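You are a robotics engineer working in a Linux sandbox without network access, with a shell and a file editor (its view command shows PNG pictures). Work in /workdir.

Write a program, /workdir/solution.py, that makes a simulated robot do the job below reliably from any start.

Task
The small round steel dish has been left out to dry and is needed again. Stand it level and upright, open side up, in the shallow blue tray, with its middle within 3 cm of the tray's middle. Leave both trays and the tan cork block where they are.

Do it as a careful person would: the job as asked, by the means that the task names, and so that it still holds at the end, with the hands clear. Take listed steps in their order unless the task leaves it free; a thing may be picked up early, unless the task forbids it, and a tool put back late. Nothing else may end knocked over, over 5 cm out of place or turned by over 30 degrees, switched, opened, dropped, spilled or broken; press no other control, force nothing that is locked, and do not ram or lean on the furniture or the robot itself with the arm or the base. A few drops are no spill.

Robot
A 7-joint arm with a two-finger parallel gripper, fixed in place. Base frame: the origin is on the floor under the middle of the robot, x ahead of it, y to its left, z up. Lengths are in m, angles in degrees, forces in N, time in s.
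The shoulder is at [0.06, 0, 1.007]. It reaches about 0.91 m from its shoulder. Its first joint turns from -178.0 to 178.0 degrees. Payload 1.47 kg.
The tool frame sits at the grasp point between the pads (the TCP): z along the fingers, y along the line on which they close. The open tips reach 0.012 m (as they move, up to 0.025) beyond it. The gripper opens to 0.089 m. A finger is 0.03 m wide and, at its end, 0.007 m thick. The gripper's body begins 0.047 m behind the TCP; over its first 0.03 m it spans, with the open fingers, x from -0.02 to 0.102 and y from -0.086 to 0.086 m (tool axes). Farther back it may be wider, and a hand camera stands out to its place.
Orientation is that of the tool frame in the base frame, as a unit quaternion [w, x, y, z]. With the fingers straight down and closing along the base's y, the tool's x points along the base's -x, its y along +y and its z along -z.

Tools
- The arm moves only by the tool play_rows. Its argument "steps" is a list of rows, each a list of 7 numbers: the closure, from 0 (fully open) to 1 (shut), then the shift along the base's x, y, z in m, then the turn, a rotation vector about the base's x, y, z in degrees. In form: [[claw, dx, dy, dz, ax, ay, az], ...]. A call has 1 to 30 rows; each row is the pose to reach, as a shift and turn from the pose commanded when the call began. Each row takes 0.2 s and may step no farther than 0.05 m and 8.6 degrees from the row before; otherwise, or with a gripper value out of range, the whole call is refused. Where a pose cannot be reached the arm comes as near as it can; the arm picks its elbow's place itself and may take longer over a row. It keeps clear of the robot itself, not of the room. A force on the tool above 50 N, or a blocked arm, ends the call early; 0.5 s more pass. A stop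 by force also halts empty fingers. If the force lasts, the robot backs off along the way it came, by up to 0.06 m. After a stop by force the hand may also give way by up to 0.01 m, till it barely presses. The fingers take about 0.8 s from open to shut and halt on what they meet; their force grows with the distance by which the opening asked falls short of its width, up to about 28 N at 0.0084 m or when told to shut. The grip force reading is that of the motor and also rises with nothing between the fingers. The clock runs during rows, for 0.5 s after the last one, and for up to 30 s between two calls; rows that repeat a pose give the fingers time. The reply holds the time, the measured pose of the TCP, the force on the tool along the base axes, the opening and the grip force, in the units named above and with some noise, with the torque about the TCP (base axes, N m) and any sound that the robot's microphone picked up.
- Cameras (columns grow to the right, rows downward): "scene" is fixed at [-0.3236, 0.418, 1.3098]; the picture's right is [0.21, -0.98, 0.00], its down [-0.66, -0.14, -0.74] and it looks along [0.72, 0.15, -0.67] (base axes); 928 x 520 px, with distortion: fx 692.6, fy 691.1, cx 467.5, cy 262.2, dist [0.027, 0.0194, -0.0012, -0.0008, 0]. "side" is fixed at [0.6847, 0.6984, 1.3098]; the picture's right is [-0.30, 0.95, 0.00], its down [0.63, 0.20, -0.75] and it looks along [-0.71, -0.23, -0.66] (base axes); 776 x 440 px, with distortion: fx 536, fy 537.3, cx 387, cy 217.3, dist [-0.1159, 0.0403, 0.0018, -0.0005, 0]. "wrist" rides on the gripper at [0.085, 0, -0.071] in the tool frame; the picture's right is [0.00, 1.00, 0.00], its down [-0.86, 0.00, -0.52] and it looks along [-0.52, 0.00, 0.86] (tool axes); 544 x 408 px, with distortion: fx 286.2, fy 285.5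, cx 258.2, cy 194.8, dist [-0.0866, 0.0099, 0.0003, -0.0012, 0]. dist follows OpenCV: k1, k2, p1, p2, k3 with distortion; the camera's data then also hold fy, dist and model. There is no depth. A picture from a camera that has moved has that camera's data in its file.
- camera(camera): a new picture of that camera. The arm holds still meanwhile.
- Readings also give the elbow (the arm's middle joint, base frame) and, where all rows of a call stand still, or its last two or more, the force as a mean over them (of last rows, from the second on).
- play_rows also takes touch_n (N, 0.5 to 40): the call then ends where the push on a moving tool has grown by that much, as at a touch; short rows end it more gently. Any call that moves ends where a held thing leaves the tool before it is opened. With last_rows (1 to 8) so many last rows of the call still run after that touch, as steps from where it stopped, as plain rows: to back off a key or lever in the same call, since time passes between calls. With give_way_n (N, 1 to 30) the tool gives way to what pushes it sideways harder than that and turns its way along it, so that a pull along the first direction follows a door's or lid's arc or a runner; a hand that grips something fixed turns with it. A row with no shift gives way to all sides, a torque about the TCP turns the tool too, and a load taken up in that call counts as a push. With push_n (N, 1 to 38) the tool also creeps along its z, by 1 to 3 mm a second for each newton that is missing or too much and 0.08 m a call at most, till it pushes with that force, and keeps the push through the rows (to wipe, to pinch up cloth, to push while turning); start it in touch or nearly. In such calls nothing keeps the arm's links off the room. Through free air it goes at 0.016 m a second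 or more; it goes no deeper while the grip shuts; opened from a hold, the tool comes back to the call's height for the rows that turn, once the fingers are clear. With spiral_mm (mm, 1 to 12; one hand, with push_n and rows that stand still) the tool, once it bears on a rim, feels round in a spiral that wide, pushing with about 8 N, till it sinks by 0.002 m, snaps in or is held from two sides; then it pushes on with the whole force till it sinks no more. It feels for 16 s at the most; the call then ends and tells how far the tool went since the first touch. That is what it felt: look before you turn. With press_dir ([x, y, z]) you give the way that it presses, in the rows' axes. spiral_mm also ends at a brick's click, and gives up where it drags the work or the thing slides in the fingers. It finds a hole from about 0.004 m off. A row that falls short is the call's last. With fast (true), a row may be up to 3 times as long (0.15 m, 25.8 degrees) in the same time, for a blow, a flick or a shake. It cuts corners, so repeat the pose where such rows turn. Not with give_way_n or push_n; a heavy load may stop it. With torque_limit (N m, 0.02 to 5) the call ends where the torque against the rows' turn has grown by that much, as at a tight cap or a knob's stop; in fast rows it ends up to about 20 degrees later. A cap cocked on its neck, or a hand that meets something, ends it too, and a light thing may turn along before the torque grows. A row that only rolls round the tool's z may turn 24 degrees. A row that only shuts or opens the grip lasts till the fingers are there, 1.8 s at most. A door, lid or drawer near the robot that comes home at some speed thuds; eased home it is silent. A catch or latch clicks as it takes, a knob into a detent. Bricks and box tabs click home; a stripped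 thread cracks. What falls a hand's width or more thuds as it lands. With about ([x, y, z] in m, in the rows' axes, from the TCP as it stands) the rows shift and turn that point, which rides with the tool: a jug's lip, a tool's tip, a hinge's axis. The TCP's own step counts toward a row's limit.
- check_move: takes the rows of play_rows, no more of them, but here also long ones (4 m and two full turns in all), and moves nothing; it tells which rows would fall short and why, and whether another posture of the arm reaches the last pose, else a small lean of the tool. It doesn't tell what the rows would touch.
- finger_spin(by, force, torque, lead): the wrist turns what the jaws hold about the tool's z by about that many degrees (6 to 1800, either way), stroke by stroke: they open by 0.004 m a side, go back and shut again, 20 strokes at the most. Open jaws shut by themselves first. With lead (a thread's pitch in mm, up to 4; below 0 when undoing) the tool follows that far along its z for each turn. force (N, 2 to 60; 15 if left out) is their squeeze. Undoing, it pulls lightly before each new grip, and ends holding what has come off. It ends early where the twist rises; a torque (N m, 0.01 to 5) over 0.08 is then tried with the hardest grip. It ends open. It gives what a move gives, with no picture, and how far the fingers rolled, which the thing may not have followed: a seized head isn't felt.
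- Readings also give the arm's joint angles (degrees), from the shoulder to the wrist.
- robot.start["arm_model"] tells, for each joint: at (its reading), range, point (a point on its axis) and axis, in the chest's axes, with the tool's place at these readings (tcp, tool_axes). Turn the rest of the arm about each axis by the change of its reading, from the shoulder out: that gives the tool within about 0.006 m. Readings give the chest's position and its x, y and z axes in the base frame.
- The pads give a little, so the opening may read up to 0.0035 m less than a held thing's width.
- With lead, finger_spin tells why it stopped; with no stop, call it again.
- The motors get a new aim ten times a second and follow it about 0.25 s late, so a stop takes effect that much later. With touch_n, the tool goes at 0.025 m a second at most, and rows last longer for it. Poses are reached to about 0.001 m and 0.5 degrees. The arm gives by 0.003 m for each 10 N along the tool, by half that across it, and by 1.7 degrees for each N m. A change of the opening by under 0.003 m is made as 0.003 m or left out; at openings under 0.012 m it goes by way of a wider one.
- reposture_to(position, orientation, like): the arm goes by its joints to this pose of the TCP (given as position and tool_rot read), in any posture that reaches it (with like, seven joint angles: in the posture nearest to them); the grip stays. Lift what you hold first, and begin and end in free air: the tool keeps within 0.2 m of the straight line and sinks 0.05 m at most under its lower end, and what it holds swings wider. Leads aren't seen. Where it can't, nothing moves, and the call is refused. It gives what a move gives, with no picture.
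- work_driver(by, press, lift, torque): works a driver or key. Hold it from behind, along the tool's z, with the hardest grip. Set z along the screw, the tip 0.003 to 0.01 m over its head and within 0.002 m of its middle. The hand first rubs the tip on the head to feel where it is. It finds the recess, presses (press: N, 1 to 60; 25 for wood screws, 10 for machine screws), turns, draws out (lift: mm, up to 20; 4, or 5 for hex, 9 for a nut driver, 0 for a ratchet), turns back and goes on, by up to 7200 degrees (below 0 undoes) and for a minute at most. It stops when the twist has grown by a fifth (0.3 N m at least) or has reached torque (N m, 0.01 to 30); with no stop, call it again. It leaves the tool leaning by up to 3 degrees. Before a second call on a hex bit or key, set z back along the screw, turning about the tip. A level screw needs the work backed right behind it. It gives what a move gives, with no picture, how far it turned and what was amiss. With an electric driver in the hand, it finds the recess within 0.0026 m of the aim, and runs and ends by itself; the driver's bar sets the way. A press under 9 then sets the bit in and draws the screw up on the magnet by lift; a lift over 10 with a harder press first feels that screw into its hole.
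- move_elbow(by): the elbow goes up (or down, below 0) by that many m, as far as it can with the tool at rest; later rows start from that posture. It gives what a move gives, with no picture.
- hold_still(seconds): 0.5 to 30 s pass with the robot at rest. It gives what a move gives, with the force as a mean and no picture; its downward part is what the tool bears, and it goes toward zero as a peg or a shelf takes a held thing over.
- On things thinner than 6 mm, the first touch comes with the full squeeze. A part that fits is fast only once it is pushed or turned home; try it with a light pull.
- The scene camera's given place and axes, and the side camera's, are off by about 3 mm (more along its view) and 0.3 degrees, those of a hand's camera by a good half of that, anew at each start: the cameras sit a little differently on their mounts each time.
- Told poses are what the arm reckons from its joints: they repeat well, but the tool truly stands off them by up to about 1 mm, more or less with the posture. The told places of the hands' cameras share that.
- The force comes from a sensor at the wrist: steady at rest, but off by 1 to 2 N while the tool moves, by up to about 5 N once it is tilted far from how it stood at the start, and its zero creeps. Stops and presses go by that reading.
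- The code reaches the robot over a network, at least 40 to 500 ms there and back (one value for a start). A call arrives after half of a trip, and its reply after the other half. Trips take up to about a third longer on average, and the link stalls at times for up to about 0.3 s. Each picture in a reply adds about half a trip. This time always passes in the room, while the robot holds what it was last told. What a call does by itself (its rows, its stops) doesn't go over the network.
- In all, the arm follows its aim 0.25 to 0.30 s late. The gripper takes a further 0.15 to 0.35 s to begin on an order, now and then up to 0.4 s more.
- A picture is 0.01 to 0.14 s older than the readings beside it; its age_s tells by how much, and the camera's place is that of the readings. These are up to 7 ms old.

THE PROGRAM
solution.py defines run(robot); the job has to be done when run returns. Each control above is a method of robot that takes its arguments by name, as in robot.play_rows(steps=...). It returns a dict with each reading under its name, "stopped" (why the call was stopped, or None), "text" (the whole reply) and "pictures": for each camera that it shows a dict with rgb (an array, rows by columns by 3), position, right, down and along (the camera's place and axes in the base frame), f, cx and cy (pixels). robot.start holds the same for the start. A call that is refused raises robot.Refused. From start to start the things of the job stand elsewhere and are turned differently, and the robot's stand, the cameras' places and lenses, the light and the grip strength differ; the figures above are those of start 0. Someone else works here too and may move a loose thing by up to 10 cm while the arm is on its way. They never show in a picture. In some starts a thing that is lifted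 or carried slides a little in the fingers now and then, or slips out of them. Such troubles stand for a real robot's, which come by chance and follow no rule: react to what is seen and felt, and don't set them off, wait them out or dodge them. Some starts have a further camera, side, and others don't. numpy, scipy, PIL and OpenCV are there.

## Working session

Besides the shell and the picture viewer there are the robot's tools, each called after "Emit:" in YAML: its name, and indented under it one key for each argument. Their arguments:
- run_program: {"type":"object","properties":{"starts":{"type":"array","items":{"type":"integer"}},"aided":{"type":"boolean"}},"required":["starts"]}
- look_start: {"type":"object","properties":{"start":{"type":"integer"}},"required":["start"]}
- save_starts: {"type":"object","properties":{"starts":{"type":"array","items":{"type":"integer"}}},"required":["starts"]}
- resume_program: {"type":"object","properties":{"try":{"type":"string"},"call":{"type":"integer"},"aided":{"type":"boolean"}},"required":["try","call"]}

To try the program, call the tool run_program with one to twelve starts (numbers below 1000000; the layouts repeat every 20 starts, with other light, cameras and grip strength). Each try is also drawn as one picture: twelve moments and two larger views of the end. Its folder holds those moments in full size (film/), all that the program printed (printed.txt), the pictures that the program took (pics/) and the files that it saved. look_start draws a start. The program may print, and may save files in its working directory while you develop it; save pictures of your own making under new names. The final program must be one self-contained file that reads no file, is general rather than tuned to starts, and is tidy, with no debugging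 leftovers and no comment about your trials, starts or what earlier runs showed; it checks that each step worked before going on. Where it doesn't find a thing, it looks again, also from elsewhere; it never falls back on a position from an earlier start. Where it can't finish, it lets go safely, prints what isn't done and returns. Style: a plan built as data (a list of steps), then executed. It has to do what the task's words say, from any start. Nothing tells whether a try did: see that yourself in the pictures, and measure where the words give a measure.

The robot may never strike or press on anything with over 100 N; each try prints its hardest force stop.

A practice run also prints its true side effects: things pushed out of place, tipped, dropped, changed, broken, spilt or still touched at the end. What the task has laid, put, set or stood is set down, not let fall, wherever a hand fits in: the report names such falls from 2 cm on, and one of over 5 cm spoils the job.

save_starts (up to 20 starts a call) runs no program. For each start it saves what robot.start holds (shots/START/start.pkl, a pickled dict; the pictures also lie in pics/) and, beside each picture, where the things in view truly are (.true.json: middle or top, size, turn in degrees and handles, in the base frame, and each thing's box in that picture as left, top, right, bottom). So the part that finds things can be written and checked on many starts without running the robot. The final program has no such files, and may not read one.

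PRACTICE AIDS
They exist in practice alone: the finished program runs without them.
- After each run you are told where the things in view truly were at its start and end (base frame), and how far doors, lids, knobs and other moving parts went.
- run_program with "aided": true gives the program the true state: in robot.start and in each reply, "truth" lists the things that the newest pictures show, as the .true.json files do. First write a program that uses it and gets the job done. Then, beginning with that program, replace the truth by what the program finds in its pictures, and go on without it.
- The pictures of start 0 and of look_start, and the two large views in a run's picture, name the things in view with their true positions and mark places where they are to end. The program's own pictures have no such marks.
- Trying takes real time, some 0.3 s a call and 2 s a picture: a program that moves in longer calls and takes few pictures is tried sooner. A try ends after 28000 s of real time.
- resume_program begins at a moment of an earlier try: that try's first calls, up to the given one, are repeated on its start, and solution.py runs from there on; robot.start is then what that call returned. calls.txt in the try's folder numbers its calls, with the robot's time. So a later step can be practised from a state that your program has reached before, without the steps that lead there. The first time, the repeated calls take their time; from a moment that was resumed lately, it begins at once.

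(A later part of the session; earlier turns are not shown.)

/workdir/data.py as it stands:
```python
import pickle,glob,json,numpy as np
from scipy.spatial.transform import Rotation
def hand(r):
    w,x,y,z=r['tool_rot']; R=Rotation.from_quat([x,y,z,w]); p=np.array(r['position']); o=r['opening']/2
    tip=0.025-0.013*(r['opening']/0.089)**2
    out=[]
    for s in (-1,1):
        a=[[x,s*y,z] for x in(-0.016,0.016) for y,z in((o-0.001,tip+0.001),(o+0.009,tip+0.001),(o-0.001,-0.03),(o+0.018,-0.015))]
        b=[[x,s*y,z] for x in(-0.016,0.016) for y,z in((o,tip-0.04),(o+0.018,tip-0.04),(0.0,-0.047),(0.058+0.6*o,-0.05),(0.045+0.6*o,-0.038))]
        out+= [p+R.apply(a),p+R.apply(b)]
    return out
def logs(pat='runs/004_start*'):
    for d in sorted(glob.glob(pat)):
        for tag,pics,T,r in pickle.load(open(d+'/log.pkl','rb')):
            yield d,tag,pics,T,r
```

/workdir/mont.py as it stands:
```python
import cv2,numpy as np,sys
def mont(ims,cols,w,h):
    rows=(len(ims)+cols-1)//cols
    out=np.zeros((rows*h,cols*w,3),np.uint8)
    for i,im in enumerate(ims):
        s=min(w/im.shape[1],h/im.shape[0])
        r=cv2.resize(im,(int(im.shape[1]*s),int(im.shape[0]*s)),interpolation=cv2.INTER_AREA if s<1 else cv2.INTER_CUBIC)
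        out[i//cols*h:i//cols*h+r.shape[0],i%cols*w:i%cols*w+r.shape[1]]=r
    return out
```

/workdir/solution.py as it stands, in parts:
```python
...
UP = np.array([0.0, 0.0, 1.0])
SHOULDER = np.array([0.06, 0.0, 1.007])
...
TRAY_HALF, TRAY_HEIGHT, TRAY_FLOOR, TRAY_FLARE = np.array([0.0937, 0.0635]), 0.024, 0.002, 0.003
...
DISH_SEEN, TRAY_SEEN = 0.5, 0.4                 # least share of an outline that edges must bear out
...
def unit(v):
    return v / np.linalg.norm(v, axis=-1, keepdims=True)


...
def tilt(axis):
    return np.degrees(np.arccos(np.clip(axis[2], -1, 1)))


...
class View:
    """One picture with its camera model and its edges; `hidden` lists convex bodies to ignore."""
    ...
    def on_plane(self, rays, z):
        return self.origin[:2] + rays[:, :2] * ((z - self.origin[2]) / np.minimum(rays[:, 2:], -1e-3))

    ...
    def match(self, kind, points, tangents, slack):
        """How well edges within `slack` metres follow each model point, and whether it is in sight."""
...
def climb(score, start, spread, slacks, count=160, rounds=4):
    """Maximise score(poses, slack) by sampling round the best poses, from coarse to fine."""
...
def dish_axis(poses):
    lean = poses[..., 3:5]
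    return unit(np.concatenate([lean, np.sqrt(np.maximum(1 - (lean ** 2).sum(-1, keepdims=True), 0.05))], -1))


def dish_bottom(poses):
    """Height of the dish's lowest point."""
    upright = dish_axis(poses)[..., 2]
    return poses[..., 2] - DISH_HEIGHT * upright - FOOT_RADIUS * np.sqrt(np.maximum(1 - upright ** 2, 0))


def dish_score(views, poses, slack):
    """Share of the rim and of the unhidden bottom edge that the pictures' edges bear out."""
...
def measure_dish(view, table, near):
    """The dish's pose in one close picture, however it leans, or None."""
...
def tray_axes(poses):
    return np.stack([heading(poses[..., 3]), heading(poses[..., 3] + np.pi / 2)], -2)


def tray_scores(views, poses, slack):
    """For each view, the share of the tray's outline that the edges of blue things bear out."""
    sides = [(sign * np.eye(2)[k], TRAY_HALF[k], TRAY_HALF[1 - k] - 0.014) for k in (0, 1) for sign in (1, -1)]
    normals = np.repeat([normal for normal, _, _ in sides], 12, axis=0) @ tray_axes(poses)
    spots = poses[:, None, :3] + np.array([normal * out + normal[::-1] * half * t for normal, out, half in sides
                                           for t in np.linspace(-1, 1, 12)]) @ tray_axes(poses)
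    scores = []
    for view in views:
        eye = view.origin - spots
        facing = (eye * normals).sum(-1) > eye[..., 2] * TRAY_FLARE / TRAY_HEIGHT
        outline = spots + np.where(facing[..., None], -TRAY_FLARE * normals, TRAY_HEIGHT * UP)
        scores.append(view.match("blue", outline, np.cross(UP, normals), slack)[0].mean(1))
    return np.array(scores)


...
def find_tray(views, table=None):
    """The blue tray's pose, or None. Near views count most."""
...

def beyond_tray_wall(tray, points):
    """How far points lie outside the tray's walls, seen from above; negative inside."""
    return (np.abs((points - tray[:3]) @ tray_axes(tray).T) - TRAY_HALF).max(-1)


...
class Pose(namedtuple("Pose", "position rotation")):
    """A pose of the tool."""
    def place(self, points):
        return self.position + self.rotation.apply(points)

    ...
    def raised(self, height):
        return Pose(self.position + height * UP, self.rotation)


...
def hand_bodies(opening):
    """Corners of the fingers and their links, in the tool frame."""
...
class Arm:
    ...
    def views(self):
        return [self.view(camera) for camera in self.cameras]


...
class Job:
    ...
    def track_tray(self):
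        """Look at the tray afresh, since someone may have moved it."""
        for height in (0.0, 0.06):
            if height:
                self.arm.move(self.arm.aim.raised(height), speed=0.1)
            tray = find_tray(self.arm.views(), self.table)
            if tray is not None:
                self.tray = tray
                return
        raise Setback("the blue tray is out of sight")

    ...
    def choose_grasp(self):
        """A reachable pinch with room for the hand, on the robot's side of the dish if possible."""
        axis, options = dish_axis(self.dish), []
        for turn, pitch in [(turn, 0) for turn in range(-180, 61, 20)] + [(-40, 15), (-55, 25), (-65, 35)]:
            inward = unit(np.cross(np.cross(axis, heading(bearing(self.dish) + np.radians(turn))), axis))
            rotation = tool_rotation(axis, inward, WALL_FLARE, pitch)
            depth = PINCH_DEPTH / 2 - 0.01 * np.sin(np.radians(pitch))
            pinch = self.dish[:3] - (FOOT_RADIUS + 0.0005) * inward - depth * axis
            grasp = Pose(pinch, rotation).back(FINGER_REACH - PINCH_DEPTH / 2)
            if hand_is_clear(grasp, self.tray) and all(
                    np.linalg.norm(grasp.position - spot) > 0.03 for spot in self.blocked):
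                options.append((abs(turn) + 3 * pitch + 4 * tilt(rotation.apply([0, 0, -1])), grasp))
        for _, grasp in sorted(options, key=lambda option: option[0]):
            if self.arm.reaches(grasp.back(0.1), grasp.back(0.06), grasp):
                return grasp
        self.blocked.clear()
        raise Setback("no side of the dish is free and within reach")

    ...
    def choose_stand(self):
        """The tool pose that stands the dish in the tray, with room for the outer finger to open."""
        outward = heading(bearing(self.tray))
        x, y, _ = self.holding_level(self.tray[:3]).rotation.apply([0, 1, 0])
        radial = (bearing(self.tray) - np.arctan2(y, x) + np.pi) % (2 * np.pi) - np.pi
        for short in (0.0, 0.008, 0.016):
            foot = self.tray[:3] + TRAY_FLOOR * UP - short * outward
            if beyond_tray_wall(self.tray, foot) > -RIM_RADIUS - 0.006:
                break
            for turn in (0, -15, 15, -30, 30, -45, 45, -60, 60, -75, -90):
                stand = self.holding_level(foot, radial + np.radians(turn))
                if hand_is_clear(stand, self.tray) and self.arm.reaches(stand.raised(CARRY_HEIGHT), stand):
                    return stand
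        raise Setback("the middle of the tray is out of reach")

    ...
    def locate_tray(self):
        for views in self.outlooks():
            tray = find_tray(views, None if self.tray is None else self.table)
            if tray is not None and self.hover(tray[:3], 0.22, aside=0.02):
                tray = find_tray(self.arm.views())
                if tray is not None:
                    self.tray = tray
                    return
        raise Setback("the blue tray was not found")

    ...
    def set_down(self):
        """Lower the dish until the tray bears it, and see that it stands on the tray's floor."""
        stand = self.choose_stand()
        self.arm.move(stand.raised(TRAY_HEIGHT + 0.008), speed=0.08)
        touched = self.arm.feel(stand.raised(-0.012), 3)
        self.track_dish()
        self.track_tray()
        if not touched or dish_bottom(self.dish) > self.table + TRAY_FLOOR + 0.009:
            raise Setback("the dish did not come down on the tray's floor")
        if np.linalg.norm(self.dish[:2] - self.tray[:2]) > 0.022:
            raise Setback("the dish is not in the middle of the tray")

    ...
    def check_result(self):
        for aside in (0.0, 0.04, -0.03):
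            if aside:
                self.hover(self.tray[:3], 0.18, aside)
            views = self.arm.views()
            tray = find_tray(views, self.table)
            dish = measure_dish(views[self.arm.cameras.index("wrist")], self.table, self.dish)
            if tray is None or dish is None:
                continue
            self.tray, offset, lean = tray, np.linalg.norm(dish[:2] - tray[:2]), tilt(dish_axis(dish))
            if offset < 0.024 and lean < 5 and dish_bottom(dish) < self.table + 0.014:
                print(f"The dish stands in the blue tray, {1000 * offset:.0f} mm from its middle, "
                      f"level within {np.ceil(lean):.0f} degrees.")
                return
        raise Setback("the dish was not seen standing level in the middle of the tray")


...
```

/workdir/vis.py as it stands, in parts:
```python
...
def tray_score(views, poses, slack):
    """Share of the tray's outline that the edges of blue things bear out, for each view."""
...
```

View /workdir/runs/005_start7/film.png

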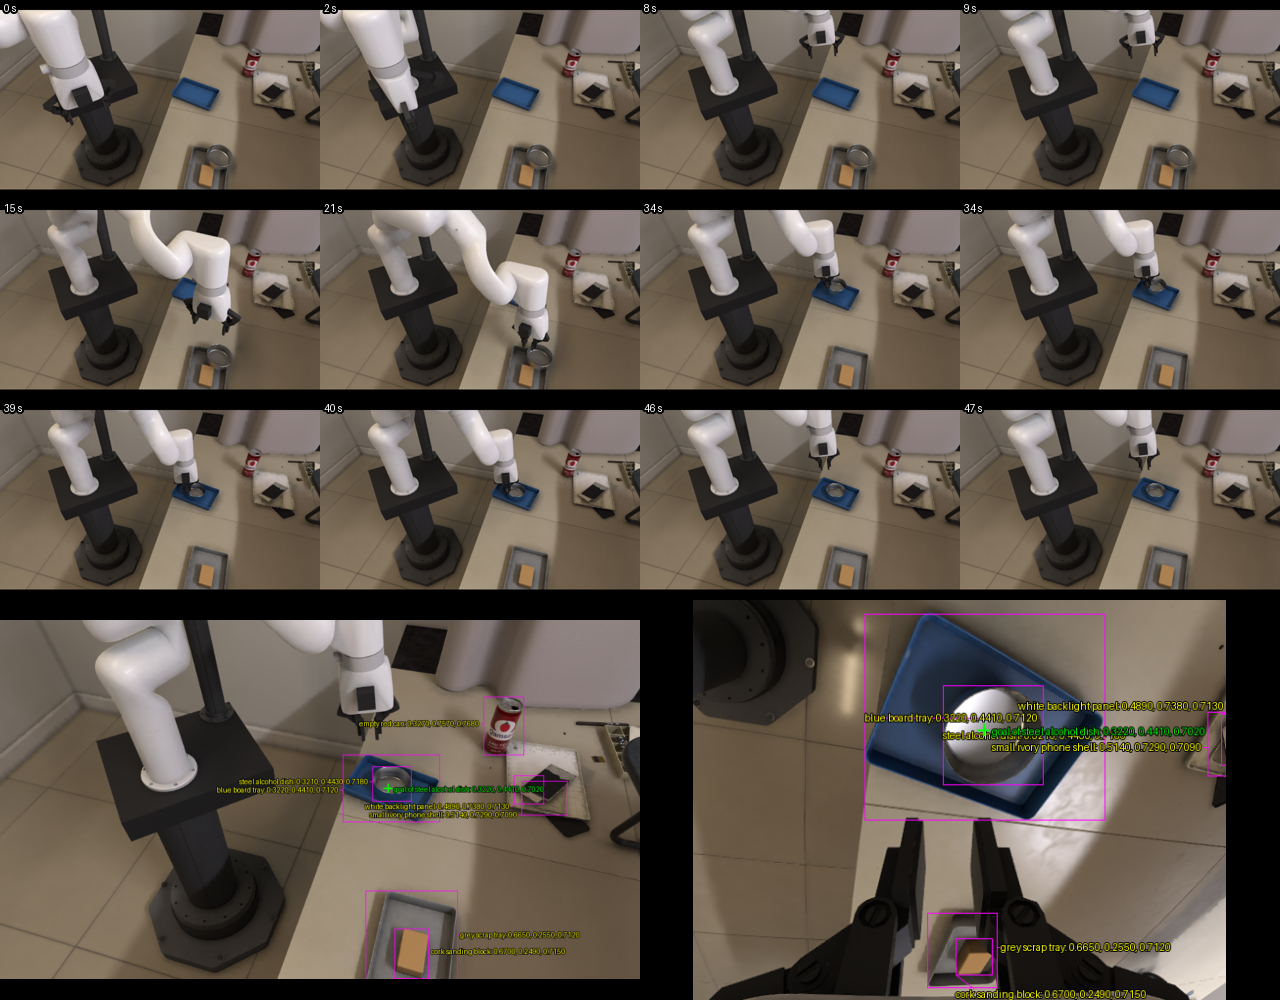

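Emit:
run_program:
  starts: [8,9,10,11,12,13,14,15,17,18]

```text
start 8: the program ran to its end; ended at 42 s after 44 calls; force stops 0; side effects: none; picture: runs/006_start8/film.png
truly, at the start (base frame, m): steel alcohol dish middle [0.18, 0.68, 0.742], turned 0.0 degrees; board tray top [-0.011, 0.592, 0.702], turned -131.0 degrees; blue board tray middle [-0.011, 0.592, 0.712], turned -131.0 degrees; cork sanding block middle [0.248, 0.65, 0.715], turned 0.0 degrees; grey scrap tray middle [0.24, 0.65, 0.712], turned 0.0 degrees
truly, at the end (base frame, m): steel alcohol dish middle [-0.012, 0.591, 0.718], turned 18.0 degrees; board tray top [-0.011, 0.592, 0.702], turned -131.0 degrees; blue board tray middle [-0.011, 0.592, 0.712], turned -131.0 degrees; grey scrap tray middle [0.24, 0.65, 0.712], turned 0.0 degrees; cork sanding block middle [0.248, 0.65, 0.715], turned 0.0 degrees; small ivory phone shell middle [-0.201, 0.879, 0.709], turned -5.0 degrees; white backlight panel middle [-0.226, 0.867, 0.713], turned -38.0 degrees; black phone back cover middle [-0.167, 0.909, 0.702], turned 38.0 degrees
truly, parts that move: foil tape tail turns from 0 (shut) to 100 (open) degrees: -0.2 at the start, -0.2 to -0.2 on the way, -0.2 at the end; foil tape tail turns from 0 (shut) to 100 (open) degrees: 0.2 at the start, 0.2 to 0.2 on the way, 0.2 at the end; curved tweezers arm turns from 0 (shut) to 4 (open) degrees: -0 at the start, -0 to -0 on the way, -0 at the end; pliers handle turns from 0 (shut) to 38 (open) degrees: 0 at the start, 0 to 0 on the way, 0 at the end
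The dish stands in the blue tray, 1 mm from its middle, level within 1 degrees.

start 9: the program ran to its end; ended at 63 s after 44 calls; force stops 0; side effects: none; picture: runs/006_start9/film.png
truly, at the start (base frame, m): steel alcohol dish middle [0.28, 0.68, 0.742], turned 0.0 degrees; board tray top [0.028, 0.547, 0.702], turned -18.0 degrees; empty red can middle [-0.254, 0.766, 0.768], turned -42.0 degrees; blue board tray middle [0.028, 0.547, 0.712], turned -18.0 degrees
truly, at the end (base frame, m): steel alcohol dish middle [0.027, 0.547, 0.718], turned 40.0 degrees; board tray top [0.028, 0.547, 0.702], turned -18.0 degrees; blue board tray middle [0.028, 0.547, 0.712], turned -18.0 degrees; grey scrap tray middle [0.34, 0.65, 0.712], turned 0.0 degrees; cork sanding block middle [0.348, 0.65, 0.715], turned 0.0 degrees; empty red can middle [-0.254, 0.766, 0.768], turned -42.0 degrees; white backlight panel middle [-0.126, 0.867, 0.713], turned -38.0 degrees
truly, parts that move: foil tape tail turns from 0 (shut) to 100 (open) degrees: -0.2 at the start, -0.2 to -0.2 on the way, -0.2 at the end; foil tape tail turns from 0 (shut) to 100 (open) degrees: 0.2 at the start, 0.2 to 0.2 on the way, 0.2 at the end; curved tweezers arm turns from 0 (shut) to 4 (open) degrees: -0 at the start, -0 to -0 on the way, -0 at the end; pliers handle turns from 0 (shut) to 38 (open) degrees: 0 at the start, 0 to 0 on the way, 0 at the end
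The dish stands in the blue tray, 1 mm from its middle, level within 1 degrees.

start 10: the program ran to its end; ended at 64 s after 61 calls; force stops 0; side effects: none; picture: runs/006_start10/film.png
truly, at the start (base frame, m): steel alcohol dish middle [0.608, 0.354, 0.742], turned -45.0 degrees; board tray top [0.34, 0.565, 0.702], turned 69.0 degrees; cork sanding block middle [0.635, 0.284, 0.715], turned -45.0 degrees; grey scrap tray middle [0.629, 0.29, 0.712], turned -45.0 degrees
truly, at the end (base frame, m): steel alcohol dish middle [0.34, 0.565, 0.718], turned -15.0 degrees; board tray top [0.34, 0.565, 0.702], turned 69.0 degrees; blue board tray middle [0.34, 0.565, 0.712], turned 69.0 degrees; empty red can middle [0.291, 0.792, 0.768], turned -87.0 degrees; white backlight panel middle [0.453, 0.773, 0.713], turned -83.0 degrees; small ivory phone shell middle [0.479, 0.764, 0.709], turned -50.0 degrees; half-peeled display middle [0.451, 0.81, 0.712], turned -77.0 degrees; white tablet back cover middle [0.43, 0.815, 0.707], turned -44.0 degrees; black phone back cover middle [0.524, 0.761, 0.702], turned -7.0 degrees; grey scrap tray middle [0.629, 0.29, 0.712], turned -45.0 degrees; cork sanding block middle [0.635, 0.284, 0.715], turned -45.0 degrees
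truly, parts that move: curved tweezers arm turns from 0 (shut) to 4 (open) degrees: -0 at the start, -0 to -0 on the way, -0 at the end; pliers handle turns from 0 (shut) to 38 (open) degrees: 0 at the start, 0 to 0 on the way, 0 at the end
Could not set it down: the dish did not come down on the tray's floor.
The dish stands in the blue tray, 2 mm from its middle, level within 4 degrees.

start 11: the program ran to its end; ended at 49 s after 44 calls; force stops 0; side effects: none; picture: runs/006_start11/film.png
truly, at the start (base frame, m): steel alcohol dish middle [0.23, 0.63, 0.742], turned 0.0 degrees; board tray top [0.043, 0.59, 0.702], turned 172.0 degrees; cork sanding block middle [0.298, 0.6, 0.715], turned 0.0 degrees; grey scrap tray middle [0.29, 0.6, 0.712], turned 0.0 degrees; blue board tray middle [0.043, 0.59, 0.712], turned 172.0 degrees
truly, at the end (base frame, m): steel alcohol dish middle [0.043, 0.591, 0.718], turned 47.0 degrees; board tray top [0.043, 0.59, 0.702], turned 172.0 degrees; blue board tray middle [0.043, 0.59, 0.712], turned 172.0 degrees; grey scrap tray middle [0.29, 0.6, 0.712], turned 0.0 degrees; cork sanding block middle [0.298, 0.6, 0.715], turned 0.0 degrees; tiny screw middle [0.195, 0.908, 0.951], turned 140.0 degrees; small ivory phone shell middle [-0.151, 0.829, 0.709], turned -5.0 degrees; white backlight panel middle [-0.176, 0.817, 0.713], turned -38.0 degrees; black phone back cover middle [-0.117, 0.859, 0.702], turned 38.0 degrees; empty red can middle [-0.304, 0.716, 0.768], turned -42.0 degrees; half-peeled display middle [-0.204, 0.842, 0.712], turned -32.0 degrees
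truly, parts that move: pliers handle turns from 0 (shut) to 38 (open) degrees: 0 at the start, 0 to 0 on the way, 0 at the end
The dish stands in the blue tray, 1 mm from its middle, level within 1 degrees.

start 12: the program ran to its end; ended at 46 s after 44 calls; force stops 0; side effects: none; picture: runs/006_start12/film.png
truly, at the start (base frame, m): steel alcohol dish middle [0.28, 0.63, 0.742], turned 0.0 degrees; board tray top [0.035, 0.615, 0.702], turned -56.0 degrees; cork sanding block middle [0.348, 0.6, 0.715], turned 0.0 degrees; grey scrap tray middle [0.34, 0.6, 0.712], turned 0.0 degrees; blue board tray middle [0.035, 0.615, 0.712], turned -56.0 degrees
truly, at the end (base frame, m): steel alcohol dish middle [0.035, 0.615, 0.718], turned 22.0 degrees; board tray top [0.035, 0.615, 0.702], turned -56.0 degrees; blue board tray middle [0.035, 0.615, 0.712], turned -56.0 degrees; white backlight panel middle [-0.126, 0.817, 0.713], turned -38.0 degrees; small ivory phone shell middle [-0.101, 0.829, 0.709], turned -5.0 degrees; empty red can middle [-0.254, 0.716, 0.768], turned -42.0 degrees; grey scrap tray middle [0.34, 0.6, 0.712], turned 0.0 degrees; cork sanding block middle [0.348, 0.6, 0.715], turned 0.0 degrees; black phone back cover middle [-0.067, 0.859, 0.702], turned 38.0 degrees; half-peeled display middle [-0.154, 0.842, 0.712], turned -32.0 degrees; white tablet back cover middle [-0.172, 0.831, 0.707], turned 1.0 degrees; brass stud middle [0.018, 0.971, 0.954], turned 143.0 degrees; shield scrap middle [0.058, 0.994, 0.951], turned 0.0 degrees
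truly, parts that move: foil tape tail turns from 0 (shut) to 100 (open) degrees: -0.2 at the start, -0.2 to -0.2 on the way, -0.2 at the end; foil tape tail turns from 0 (shut) to 100 (open) degrees: 0.2 at the start, 0.2 to 0.2 on the way, 0.2 at the end; curved tweezers arm turns from 0 (shut) to 4 (open) degrees: -0 at the start, -0 to -0 on the way, -0 at the end; pliers handle turns from 0 (shut) to 38 (open) degrees: 0 at the start, 0 to 0 on the way, 0 at the end
The dish stands in the blue tray, 1 mm from its middle, level within 2 degrees.

start 13: the program ran to its end; ended at 46 s after 44 calls; force stops 0; side effects: none; picture: runs/006_start13/film.png
truly, at the start (base frame, m): steel alcohol dish middle [0.23, 0.68, 0.742], turned 0.0 degrees; board tray top [0.034, 0.543, 0.702], turned -149.0 degrees; cork sanding block middle [0.298, 0.65, 0.715], turned 0.0 degrees; grey scrap tray middle [0.29, 0.65, 0.712], turned 0.0 degrees; blue board tray middle [0.034, 0.543, 0.712], turned -149.0 degrees
truly, at the end (base frame, m): steel alcohol dish middle [0.033, 0.544, 0.718], turned 2.0 degrees; board tray top [0.034, 0.543, 0.702], turned -149.0 degrees; blue board tray middle [0.034, 0.543, 0.712], turned -149.0 degrees; grey scrap tray middle [0.29, 0.65, 0.712], turned 0.0 degrees; cork sanding block middle [0.298, 0.65, 0.715], turned 0.0 degrees; empty red can middle [-0.304, 0.766, 0.768], turned -42.0 degrees
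truly, parts that move: foil tape tail turns from 0 (shut) to 100 (open) degrees: -0.2 at the start, -0.2 to -0.2 on the way, -0.2 at the end; foil tape tail turns from 0 (shut) to 100 (open) degrees: 0.2 at the start, 0.2 to 0.2 on the way, 0.2 at the end; curved tweezers arm turns from 0 (shut) to 4 (open) degrees: -0 at the start, -0 to -0 on the way, -0 at the end; pliers handle turns from 0 (shut) to 38 (open) degrees: 0 at the start, 0 to 0 on the way, 0 at the end
The dish stands in the blue tray, 1 mm from its middle, level within 1 degrees.

start 14: the program ran to its end; ended at 41 s after 44 calls; force stops 0; side effects: none; picture: runs/006_start14/film.png
truly, at the start (base frame, m): steel alcohol dish middle [0.608, 0.283, 0.742], turned -45.0 degrees; board tray top [0.287, 0.42, 0.702], turned 29.0 degrees; blue board tray middle [0.287, 0.42, 0.712], turned 29.0 degrees; grey scrap tray middle [0.629, 0.219, 0.712], turned -45.0 degrees; cork sanding block middle [0.635, 0.214, 0.715], turned -45.0 degrees; empty red can middle [0.291, 0.722, 0.768], turned -87.0 degrees
truly, at the end (base frame, m): steel alcohol dish middle [0.287, 0.421, 0.718], turned -12.0 degrees; board tray top [0.287, 0.42, 0.702], turned 29.0 degrees; blue board tray middle [0.287, 0.42, 0.712], turned 29.0 degrees; empty red can middle [0.291, 0.722, 0.768], turned -87.0 degrees; white backlight panel middle [0.453, 0.703, 0.713], turned -83.0 degrees; small ivory phone shell middle [0.479, 0.693, 0.709], turned -50.0 degrees; grey scrap tray middle [0.629, 0.219, 0.712], turned -45.0 degrees; cork sanding block middle [0.635, 0.213, 0.715], turned -45.0 degrees; white tablet back cover middle [0.43, 0.745, 0.707], turned -44.0 degrees
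truly, parts that move: foil tape tail turns from 0 (shut) to 100 (open) degrees: -0.2 at the start, -0.2 to -0.2 on the way, -0.2 at the end; foil tape tail turns from 0 (shut) to 100 (open) degrees: 0.2 at the start, 0.2 to 0.2 on the way, 0.2 at the end; curved tweezers arm turns from 0 (shut) to 4 (open) degrees: -0 at the start, -0 to -0 on the way, -0 at the end; pliers handle turns from 0 (shut) to 38 (open) degrees: 0 at the start, 0 to 0 on the way, 0 at the end
The dish stands in the blue tray, 1 mm from its middle, level within 2 degrees.

start 15: the program ran to its end; ended at 45 s after 44 calls; force stops 0; side effects: none; picture: runs/006_start15/film.png
truly, at the start (base frame, m): steel alcohol dish middle [0.28, 0.68, 0.742], turned 0.0 degrees; board tray top [0.071, 0.525, 0.702], turned 122.0 degrees; cork sanding block middle [0.348, 0.65, 0.715], turned 0.0 degrees; grey scrap tray middle [0.34, 0.65, 0.712], turned 0.0 degrees; blue board tray middle [0.071, 0.525, 0.712], turned 122.0 degrees
truly, at the end (base frame, m): steel alcohol dish middle [0.072, 0.526, 0.718], turned 14.0 degrees; board tray top [0.071, 0.525, 0.702], turned 122.0 degrees; blue board tray middle [0.071, 0.525, 0.712], turned 122.0 degrees; grey scrap tray middle [0.34, 0.65, 0.712], turned 0.0 degrees; cork sanding block middle [0.348, 0.65, 0.715], turned 0.0 degrees
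truly, parts that move: foil tape tail turns from 0 (shut) to 100 (open) degrees: -0.2 at the start, -0.2 to -0.2 on the way, -0.2 at the end; foil tape tail turns from 0 (shut) to 100 (open) degrees: 0.2 at the start, 0.2 to 0.2 on the way, 0.2 at the end; curved tweezers arm turns from 0 (shut) to 4 (open) degrees: -0 at the start, -0 to -0 on the way, -0 at the end; pliers handle turns from 0 (shut) to 38 (open) degrees: 0 at the start, 0 to 0 on the way, 0 at the end
The dish stands in the blue tray, 0 mm from its middle, level within 1 degrees.

start 17: the program ran to its end; ended at 36 s after 44 calls; force stops 0; side effects: none; picture: runs/006_start17/film.png
truly, at the start (base frame, m): steel alcohol dish middle [0.28, 0.68, 0.742], turned 0.0 degrees; board tray top [0.11, 0.615, 0.702], turned -115.0 degrees
truly, at the end (base frame, m): steel alcohol dish middle [0.109, 0.615, 0.718], turned 11.0 degrees; board tray top [0.11, 0.615, 0.702], turned -115.0 degrees; blue board tray middle [0.11, 0.615, 0.712], turned -115.0 degrees; grey scrap tray middle [0.34, 0.65, 0.712], turned 0.0 degrees; cork sanding block middle [0.348, 0.65, 0.715], turned 1.0 degrees; small ivory phone shell middle [-0.101, 0.879, 0.709], turned -5.0 degrees; white backlight panel middle [-0.126, 0.867, 0.713], turned -38.0 degrees; empty red can middle [-0.254, 0.766, 0.768], turned -42.0 degrees; black phone back cover middle [-0.067, 0.909, 0.702], turned 38.0 degrees
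truly, parts that move: foil tape tail turns from 0 (shut) to 100 (open) degrees: -0.2 at the start, -0.2 to -0.2 on the way, -0.2 at the end; foil tape tail turns from 0 (shut) to 100 (open) degrees: 0.2 at the start, 0.2 to 0.2 on the way, 0.2 at the end; curved tweezers arm turns from 0 (shut) to 4 (open) degrees: -0 at the start, -0 to -0 on the way, -0 at the end; pliers handle turns from 0 (shut) to 38 (open) degrees: 0 at the start, 0 to 0 on the way, 0 at the end
The dish stands in the blue tray, 0 mm from its middle, level within 1 degrees.

start 18: the program ran to its end; ended at 45 s after 44 calls; force stops 0; side effects: none; picture: runs/006_start18/film.png
truly, at the start (base frame, m): steel alcohol dish middle [0.28, 0.68, 0.742], turned 0.0 degrees; board tray top [0.081, 0.492, 0.702], turned -179.0 degrees; blue board tray middle [0.081, 0.492, 0.712], turned -179.0 degrees; cork sanding block middle [0.348, 0.65, 0.715], turned 0.0 degrees; grey scrap tray middle [0.34, 0.65, 0.712], turned 0.0 degrees
truly, at the end (base frame, m): steel alcohol dish middle [0.08, 0.492, 0.718], turned -16.0 degrees; board tray top [0.081, 0.492, 0.702], turned -179.0 degrees; blue board tray middle [0.081, 0.492, 0.712], turned -179.0 degrees; grey scrap tray middle [0.34, 0.65, 0.712], turned 0.0 degrees; cork sanding block middle [0.349, 0.649, 0.715], turned 0.0 degrees
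truly, parts that move: pliers handle turns from 0 (shut) to 38 (open) degrees: 0 at the start, 0 to 0 on the way, 0 at the end
The dish stands in the blue tray, 2 mm from its middle, level within 1 degrees.
```

```bash
cd /workdir; cat runs/006_start10/calls.txt | awk '{printf "%s:%s:%s ",$1,$2,substr($4,1,5)}'; echo; ls runs/006_start10/pics/*.png | xargs -n1 basename | tr '\n' ' '; python3 -c "
from mont import *; import glob
ims=[]
for f in sorted(glob.glob('runs/006_start10/pics/*wrist.png'))[5:]:
    im=cv2.imread(f); cv2.putText(im,f[-13:-10],(10,40),0,1.3,(0,255,255),2); ims.append(im)
cv2.imwrite('v/z.png',mont(ims,4,408,306))
ims=[]
for d in sorted(glob.glob('runs/006_*')):
    f=sorted(glob.glob(d+'/pics/*wrist.png'))[4]
    im=cv2.imread(f); cv2.putText(im,d[-7:],(10,40),0,1.3,(0,255,255),2); ims.append(im)
cv2.imwrite('v/z2.png',mont(ims,5,272,204))
"
```

```text
1:1.9:repos 2:2.0:camer 3:2.5:camer 4:2.8:camer 5:3.4:check 6:7.6:play_ 7:7.7:camer 8:8.2:camer 9:8.5:camer 10:9.3:camer 11:9.7:camer 12:10.1:camer 13:11.4:check 14:14.9:play_ 15:15.1:camer 16:17.9:play_ 17:18.1:check 18:20.2:play_ 19:20.4:camer 20:22.0:play_ 21:24.9:play_ 22:25.1:camer 23:26.8:play_ 24:27.1:camer 25:29.3:play_ 26:29.5:camer 27:30.0:check 28:35.1:play_ 29:35.3:camer 30:35.7:camer 31:36.1:camer 32:36.9:camer 33:37.4:check 34:38.5:play_ 35:41.6:play_ 36:41.8:camer 37:42.3:camer 38:42.8:camer 39:43.1:camer 40:44.1:camer 41:46.7:play_ 42:46.9:camer 43:47.4:check 44:48.6:play_ 45:48.8:camer 46:49.2:camer 47:49.6:camer 48:50.4:camer 49:50.9:check 50:52.2:play_ 51:55.1:play_ 52:55.2:camer 53:55.8:camer 54:56.2:camer 55:56.5:camer 56:58.8:play_ 57:60.8:play_ 58:62.5:play_ 59:62.7:camer 60:63.2:camer 61:63.6:camer 
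000_scene.png 000_side.png 000_wrist.png 002_scene.png 003_wrist.png 004_side.png 008_scene.png 009_wrist.png 010_side.png 011_scene.png 012_wrist.png 013_side.png 017_wrist.png 022_wrist.png 025_wrist.png 028_wrist.png 030_wrist.png 034_scene.png 035_wrist.png 036_side.png 037_wrist.png 042_wrist.png 043_scene.png 044_wrist.png 045_side.png 046_wrist.png 048_wrist.png 052_scene.png 053_wrist.png 054_side.png 055_wrist.png 060_wrist.png 061_scene.png 062_wrist.png 063_side.png 068_scene.png 069_wrist.png 070_side.png 
```

View /workdir/v/z.png

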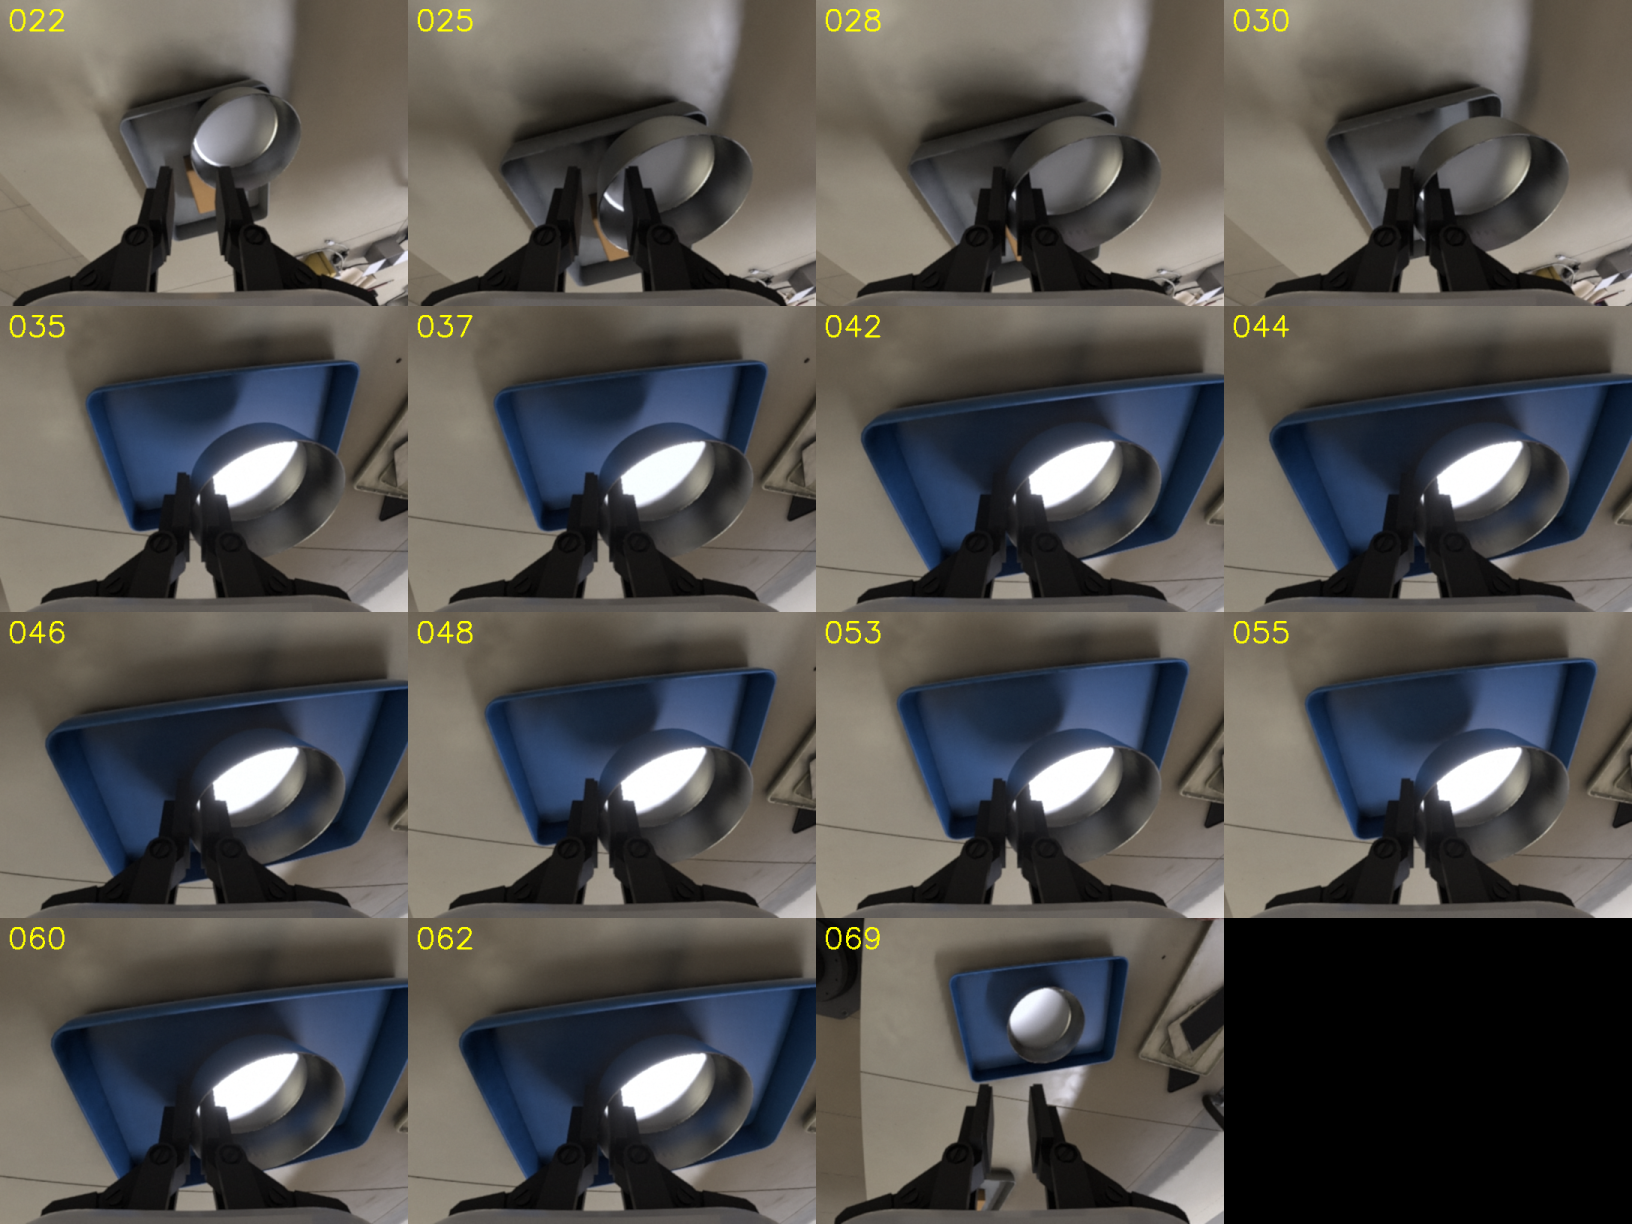

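View /workdir/v/z2.png

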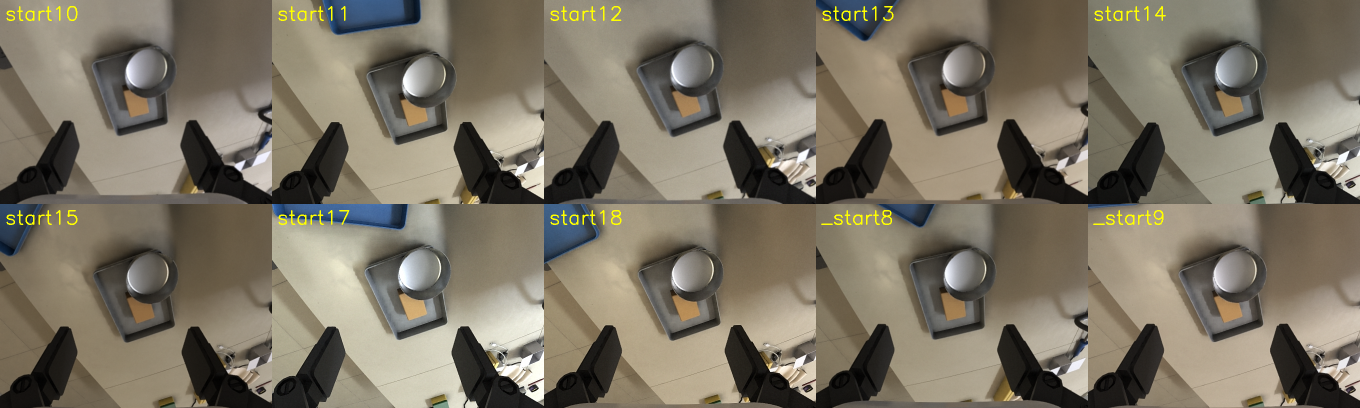

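```bash
cd /workdir; cat > replay.py <<'E'
from solution import *
import json,glob,re
np.set_printoptions(precision=1,suppress=True,linewidth=200)
def load(f):
    p=json.load(open(f[:-4]+'.json')); p['rgb']=cv2.imread(f)[...,::-1]; return p
def mount(d):
    p=load(d+'/pics/000_wrist.png'); A=np.array([p['right'],p['down'],p['along']])
    return np.diag([-1.,1,-1])@A.T
def view(f,opening=0.0064):
    p=load(f)
    if 'wrist' not in f: return View(p),None
    A=np.array([p['right'],p['down'],p['along']]); R=Rotation.from_matrix(A.T@mount(f.split('/pics')[0]).T)
    tool=Pose(np.array(p['position'])-R.apply([0.085,0,-0.071]),R)
    return View(p,[tool.place(b) for b in hand_bodies(opening)]),tool
if __name__=='__main__':
    d='runs/006_start10/pics/'; true=np.array([0.34,0.565,0.7])
    for n in (11,34,43,52,61,68):
        vs=[view(d+f'{n+i:03d}_{c}.png',0.089 if n==11 else 0.0064)[0] for i,c in enumerate(('scene','wrist','side'))]
        t=find_tray(vs,0.7); print(n,(t[:3]-true)*1000,tray_scores(vs,t[None],0.003).T*100,[(lambda q:None if q is None else (q[:3]-true)*1000)(find_tray([v],0.7)) for v in vs])
    for n in (42,44,60,62,69):
        v,tool=view(d+f'{n:03d}_wrist.png'); p=measure_dish(v,0.7,np.r_[true+[0,0,.034],0,0])
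        print(n,tool.position*1000,(p[:3]-true)*1000,tilt(dish_axis(p)),dish_bottom(p),dish_score([v],p[None],0.0006))
E
python3 replay.py
```

```text
11 [-1.6  1.2  4.5] [[42.6 67.9 59.5]] [array([-2.6, 12.2,  0.4]), array([ 0.2, -0.7, -3.1]), array([18. ,  3.2, -7.1])]
34 [0.3 4.6 8.2] [[58.4 43.5 44.6]] [array([-1.7, 11.3,  1.8]), array([ 0.6, -0.2, -2.7]), array([15.7,  2.4, -4.6])]
43 [ 2.7 -1.1 -3.2] [[ 0.4 55.2 10.9]] [array([-1.8, 11.5,  1.5]), array([ 2.6, -1.1, -3.2]), array([16.2,  2.5, -4.7])]
52 [ 0.2  0.1 -2.6] [[ 1.5 60.9 10.4]] [array([-2.3, 11.8,  0.9]), array([ 0.3,  0. , -2.9]), array([15.9,  2.4, -4.7])]
61 [ 2.3 -0.8 -3.6] [[ 0.2 55.3  9. ]] [array([-1.9, 11.6,  1.3]), array([ 2.3, -0.9, -3.7]), array([16.6,  2.6, -5. ])]
68 [-1.2 -0.3 -1.9] [[15.1 89.6 14.9]] [array([-2.8, 12.3, -0. ]), array([-1.1, -0.2, -2.4]), array([17. ,  3.2, -6.3])]
42 [320.5 532.7 734.6] [-0.8  4.5 31.9] 0.3358565633011438 0.699712148416873 [0.8]
44 [320.4 532.6 734.6] [-1.   4.4 32.1] 0.2668638857189265 0.699927618877122 [0.8]
60 [321.7 527.8 734. ] [ 0.4 -0.7 31.7] 0.4089519662448679 0.6993891533520764 [0.8]
62 [321.7 527.8 734.1] [ 0.5 -0.7 31.6] 0.3861919989002917 0.6993762451490219 [0.8]
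69 [312.6 510.6 873. ] [ 1.3 -0.3 29. ] 3.644473749536884 0.6946748628176803 [0.7]
```

```bash
cd /workdir; python3 - <<'E'
s=open('solution.py').read()
a=s.index('def tray_scores('); b=s.index('def beyond_tray_wall(')
s=s[:a]+'''def tray_score(view, poses, slack):
    """Share of the tray's outline that the edges of blue things bear out."""
    sides = [(sign * np.eye(2)[k], TRAY_HALF[k], TRAY_HALF[1 - k] - 0.014) for k in (0, 1) for sign in (1, -1)]
    normals = np.repeat([normal for normal, _, _ in sides], 12, axis=0) @ tray_axes(poses)
    spots = poses[:, None, :3] + np.array([normal * out + normal[::-1] * half * t for normal, out, half in sides
                                           for t in np.linspace(-1, 1, 12)]) @ tray_axes(poses)
    eye = view.origin - spots
    facing = (eye * normals).sum(-1) > eye[..., 2] * TRAY_FLARE / TRAY_HEIGHT
    outline = spots + np.where(facing[..., None], -TRAY_FLARE * normals, TRAY_HEIGHT * UP)
    return view.match("blue", outline, np.cross(UP, normals), slack)[0].mean(1)


def tray_guesses(view, table):
    """Poses that suit the largest blue patches; with no table height, a patch's size gives its distance."""
    _, labels, stats, _ = cv2.connectedComponentsWithStats(np.uint8(view.blueness > 0.22))
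    areas = stats[:, cv2.CC_STAT_AREA]
    shifts = np.arange(-0.072, 0.073, 0.012)
    grid = np.stack(np.meshgrid(shifts, shifts, 0, np.radians(np.arange(0, 180, 10))), -1).reshape(-1, 4)
    for label in 1 + np.argsort(-areas[1:])[:2]:
        if areas[label] < 300:
            continue
        rays = view.rays(cv2.convexHull(np.int32(np.argwhere(labels == label)[:, ::-1])))
        z = table
        if z is None:
            length = max(cv2.minAreaRect(np.float32(view.on_plane(rays, view.origin[2] - 1)))[1])
            z = view.origin[2] - (2 * TRAY_HALF[0] + TRAY_HEIGHT / 4) / length - TRAY_HEIGHT / 2
        middle = np.array(cv2.minAreaRect(np.float32(view.on_plane(rays, z + TRAY_HEIGHT / 2)))[0])
        if np.linalg.norm(np.r_[middle, z] - SHOULDER) < 1.1:
            poses = np.r_[middle, z, 0] + grid
            yield poses[tray_score(view, poses, 0.008).argmax()]


def fit_tray(view, guess, find_height):
    """The best pose near a guess, and its score; the height changes only along the line of sight."""
    basis = np.eye(4)
    basis[2, :3] = unit(guess[:3] - view.origin) * find_height
    steps = np.zeros(4)
    for spread, slacks in (([0.008, 0.008, 0.03, 0.07], (0.008, 0.004)), ([0.002, 0.002, 0.005, 0.02], (0.002,))):
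        steps, score = climb(lambda trial, slack: tray_score(view, guess + trial @ basis, slack),
                             steps, spread, slacks)
    return guess + steps @ basis, score


def find_tray(views, table=None):
    """The blue tray's pose, or None. All views choose among the fits; the nearest that sees enough measures."""
    fits = [fit_tray(view, guess, table is None) for view in views for guess in tray_guesses(view, table)]
    poses = np.array([pose for pose, score in fits if score > TRAY_SEEN])
    if not len(poses):
        return None
    best = max(poses, key=lambda pose: sum(tray_score(view, pose[None], 0.008)[0] for view in views))
    for view in sorted(views, key=lambda view: np.linalg.norm(view.origin - best[:3])):
        pose, score = fit_tray(view, best, table is None)
        if score > TRAY_SEEN:
            return pose
    return best


'''+s[b:]
s=s.replace('''                tray = find_tray(self.arm.views())
                if tray''','''                tray = find_tray([self.arm.view()])
                if tray''')
s=s.replace("stand.raised(-0.012), 3)","stand.raised(-0.02), 3)")
s=s.replace("for height in (0.0, 0.06):","for height in (0.0, 0.05, 0.08):")
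s=s.replace("range(-180, 61, 20)","range(-160, 61, 20)")
s=s.replace("for turn in (0, -15, 15, -30, 30, -45, 45, -60, 60, -75, -90):","for turn in sorted(range(-165, 61, 15), key=abs):")
s=s.replace("lean < 5 and","lean < 6 and")
open('solution.py','w').write(s)
E
cp solution.py main.py
cat > t7.py <<'E'
from replay import *; import pickle,time,sys
from data import hand
for cams in ('scene','scene,side,wrist'):
    E=[]
    for s in range(20):
        st=pickle.load(open(f'shots/{s}/start.pkl','rb'))
        T=[t for t in json.load(open(f'shots/{s}/pics/000_scene.true.json'))['things'] if t['name']=='board tray'][0]
        vs=[View(p,hand(st) if k=='wrist' else ()) for k,p in st['pictures'].items() if k in cams]
        p=find_tray(vs); E.append(None if p is None else round(np.linalg.norm(p[:3]-T['top']+[0,0,.002])*1000))
    print(cams,E)
for d in sorted(glob.glob('runs/006_*')):
    s=int(d.split('start')[1]); T=[t for t in json.load(open(f'shots/{s}/pics/000_scene.true.json'))['things'] if t['name']=='board tray'][0]
    true=np.array(T['top'])-[0,0,.002]; F=sorted(glob.glob(d+'/pics/*_scene.png'))[2:]; out=[]; table=None
    for f in F:
        n=int(f[-13:-10]); vs=[view(d+f'/pics/{n+i:03d}_{c}.png',0.089 if n<20 else 0.0064)[0] for i,c in enumerate(('scene','wrist','side'))]
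        if table is None: p=find_tray(vs[1:2]); table=p[2]
        elif n<20: continue
        else: p=find_tray(vs,table)
        out.append(f'{((p[:3]-true)*1000).round().astype(int)} {tray_score(vs[1],p[None],0.002)[0]:.2f}')
    print(s,*out[:5])
E
python3 t7.py
```

```text
scene [7, 27, 31, 9, 9, 48, 20, 26, 16, 9, 13, 15, 25, 13, 13, 7, 16, 5, 16, 16]
scene,side,wrist [146, 4, 27, 11, 47, 48, 3, 4, 3, 23, 21, 15, 15, 18, 2, 7, 16, 18, 38, 16]
10 [ 0 -1 -3] 0.87 [ 1  0 -3] 0.54 [ 3 -1 -3] 0.52 [ 0  0 -3] 0.60 [ 2 -1 -3] 0.52
11 [-2 -1  1] 0.85 [0 0 1] 0.54 [ 2 -8  1] 0.05 [ 0 -1  1] 0.80
12 [-1 -2 -2] 0.94 [ 0  0 -2] 0.56 [ 4  5 -2] 0.46 [-1 -2 -2] 0.84
13 [-3 -3 -1] 0.93 [-3 -1 -1] 0.50 [-3 -1 -1] 0.60 [-3 -1 -1] 0.88
14 [-2 -1  3] 0.95 [-2  0  3] 0.54 [-2 -1  3] 0.64 [-2 -1  3] 0.94
15 [ 1 -1 -1] 0.95 [ 1  0 -1] 0.59 [ 6  4 -1] 0.44 [ 0 -1 -1] 0.83
17 [-1 -4  3] 0.95 [-1 -3  3] 0.58 [-2 -3  3] 0.69 [-1 -4  3] 0.93
18 [ 0  0 -2] 0.89 [ 0  0 -2] 0.43 [ 0  1 -2] 0.54 [ 0  0 -2] 0.87
8 [-2 -1 -2] 0.93 [-1 -1 -2] 0.49 [-1 -1 -2] 0.62 [-2 -1 -2] 0.86
9 [-4 -2  1] 0.89 [-3 -2  1] 0.51 [-3 10  1] 0.01 [-3 -2  1] 0.81
```

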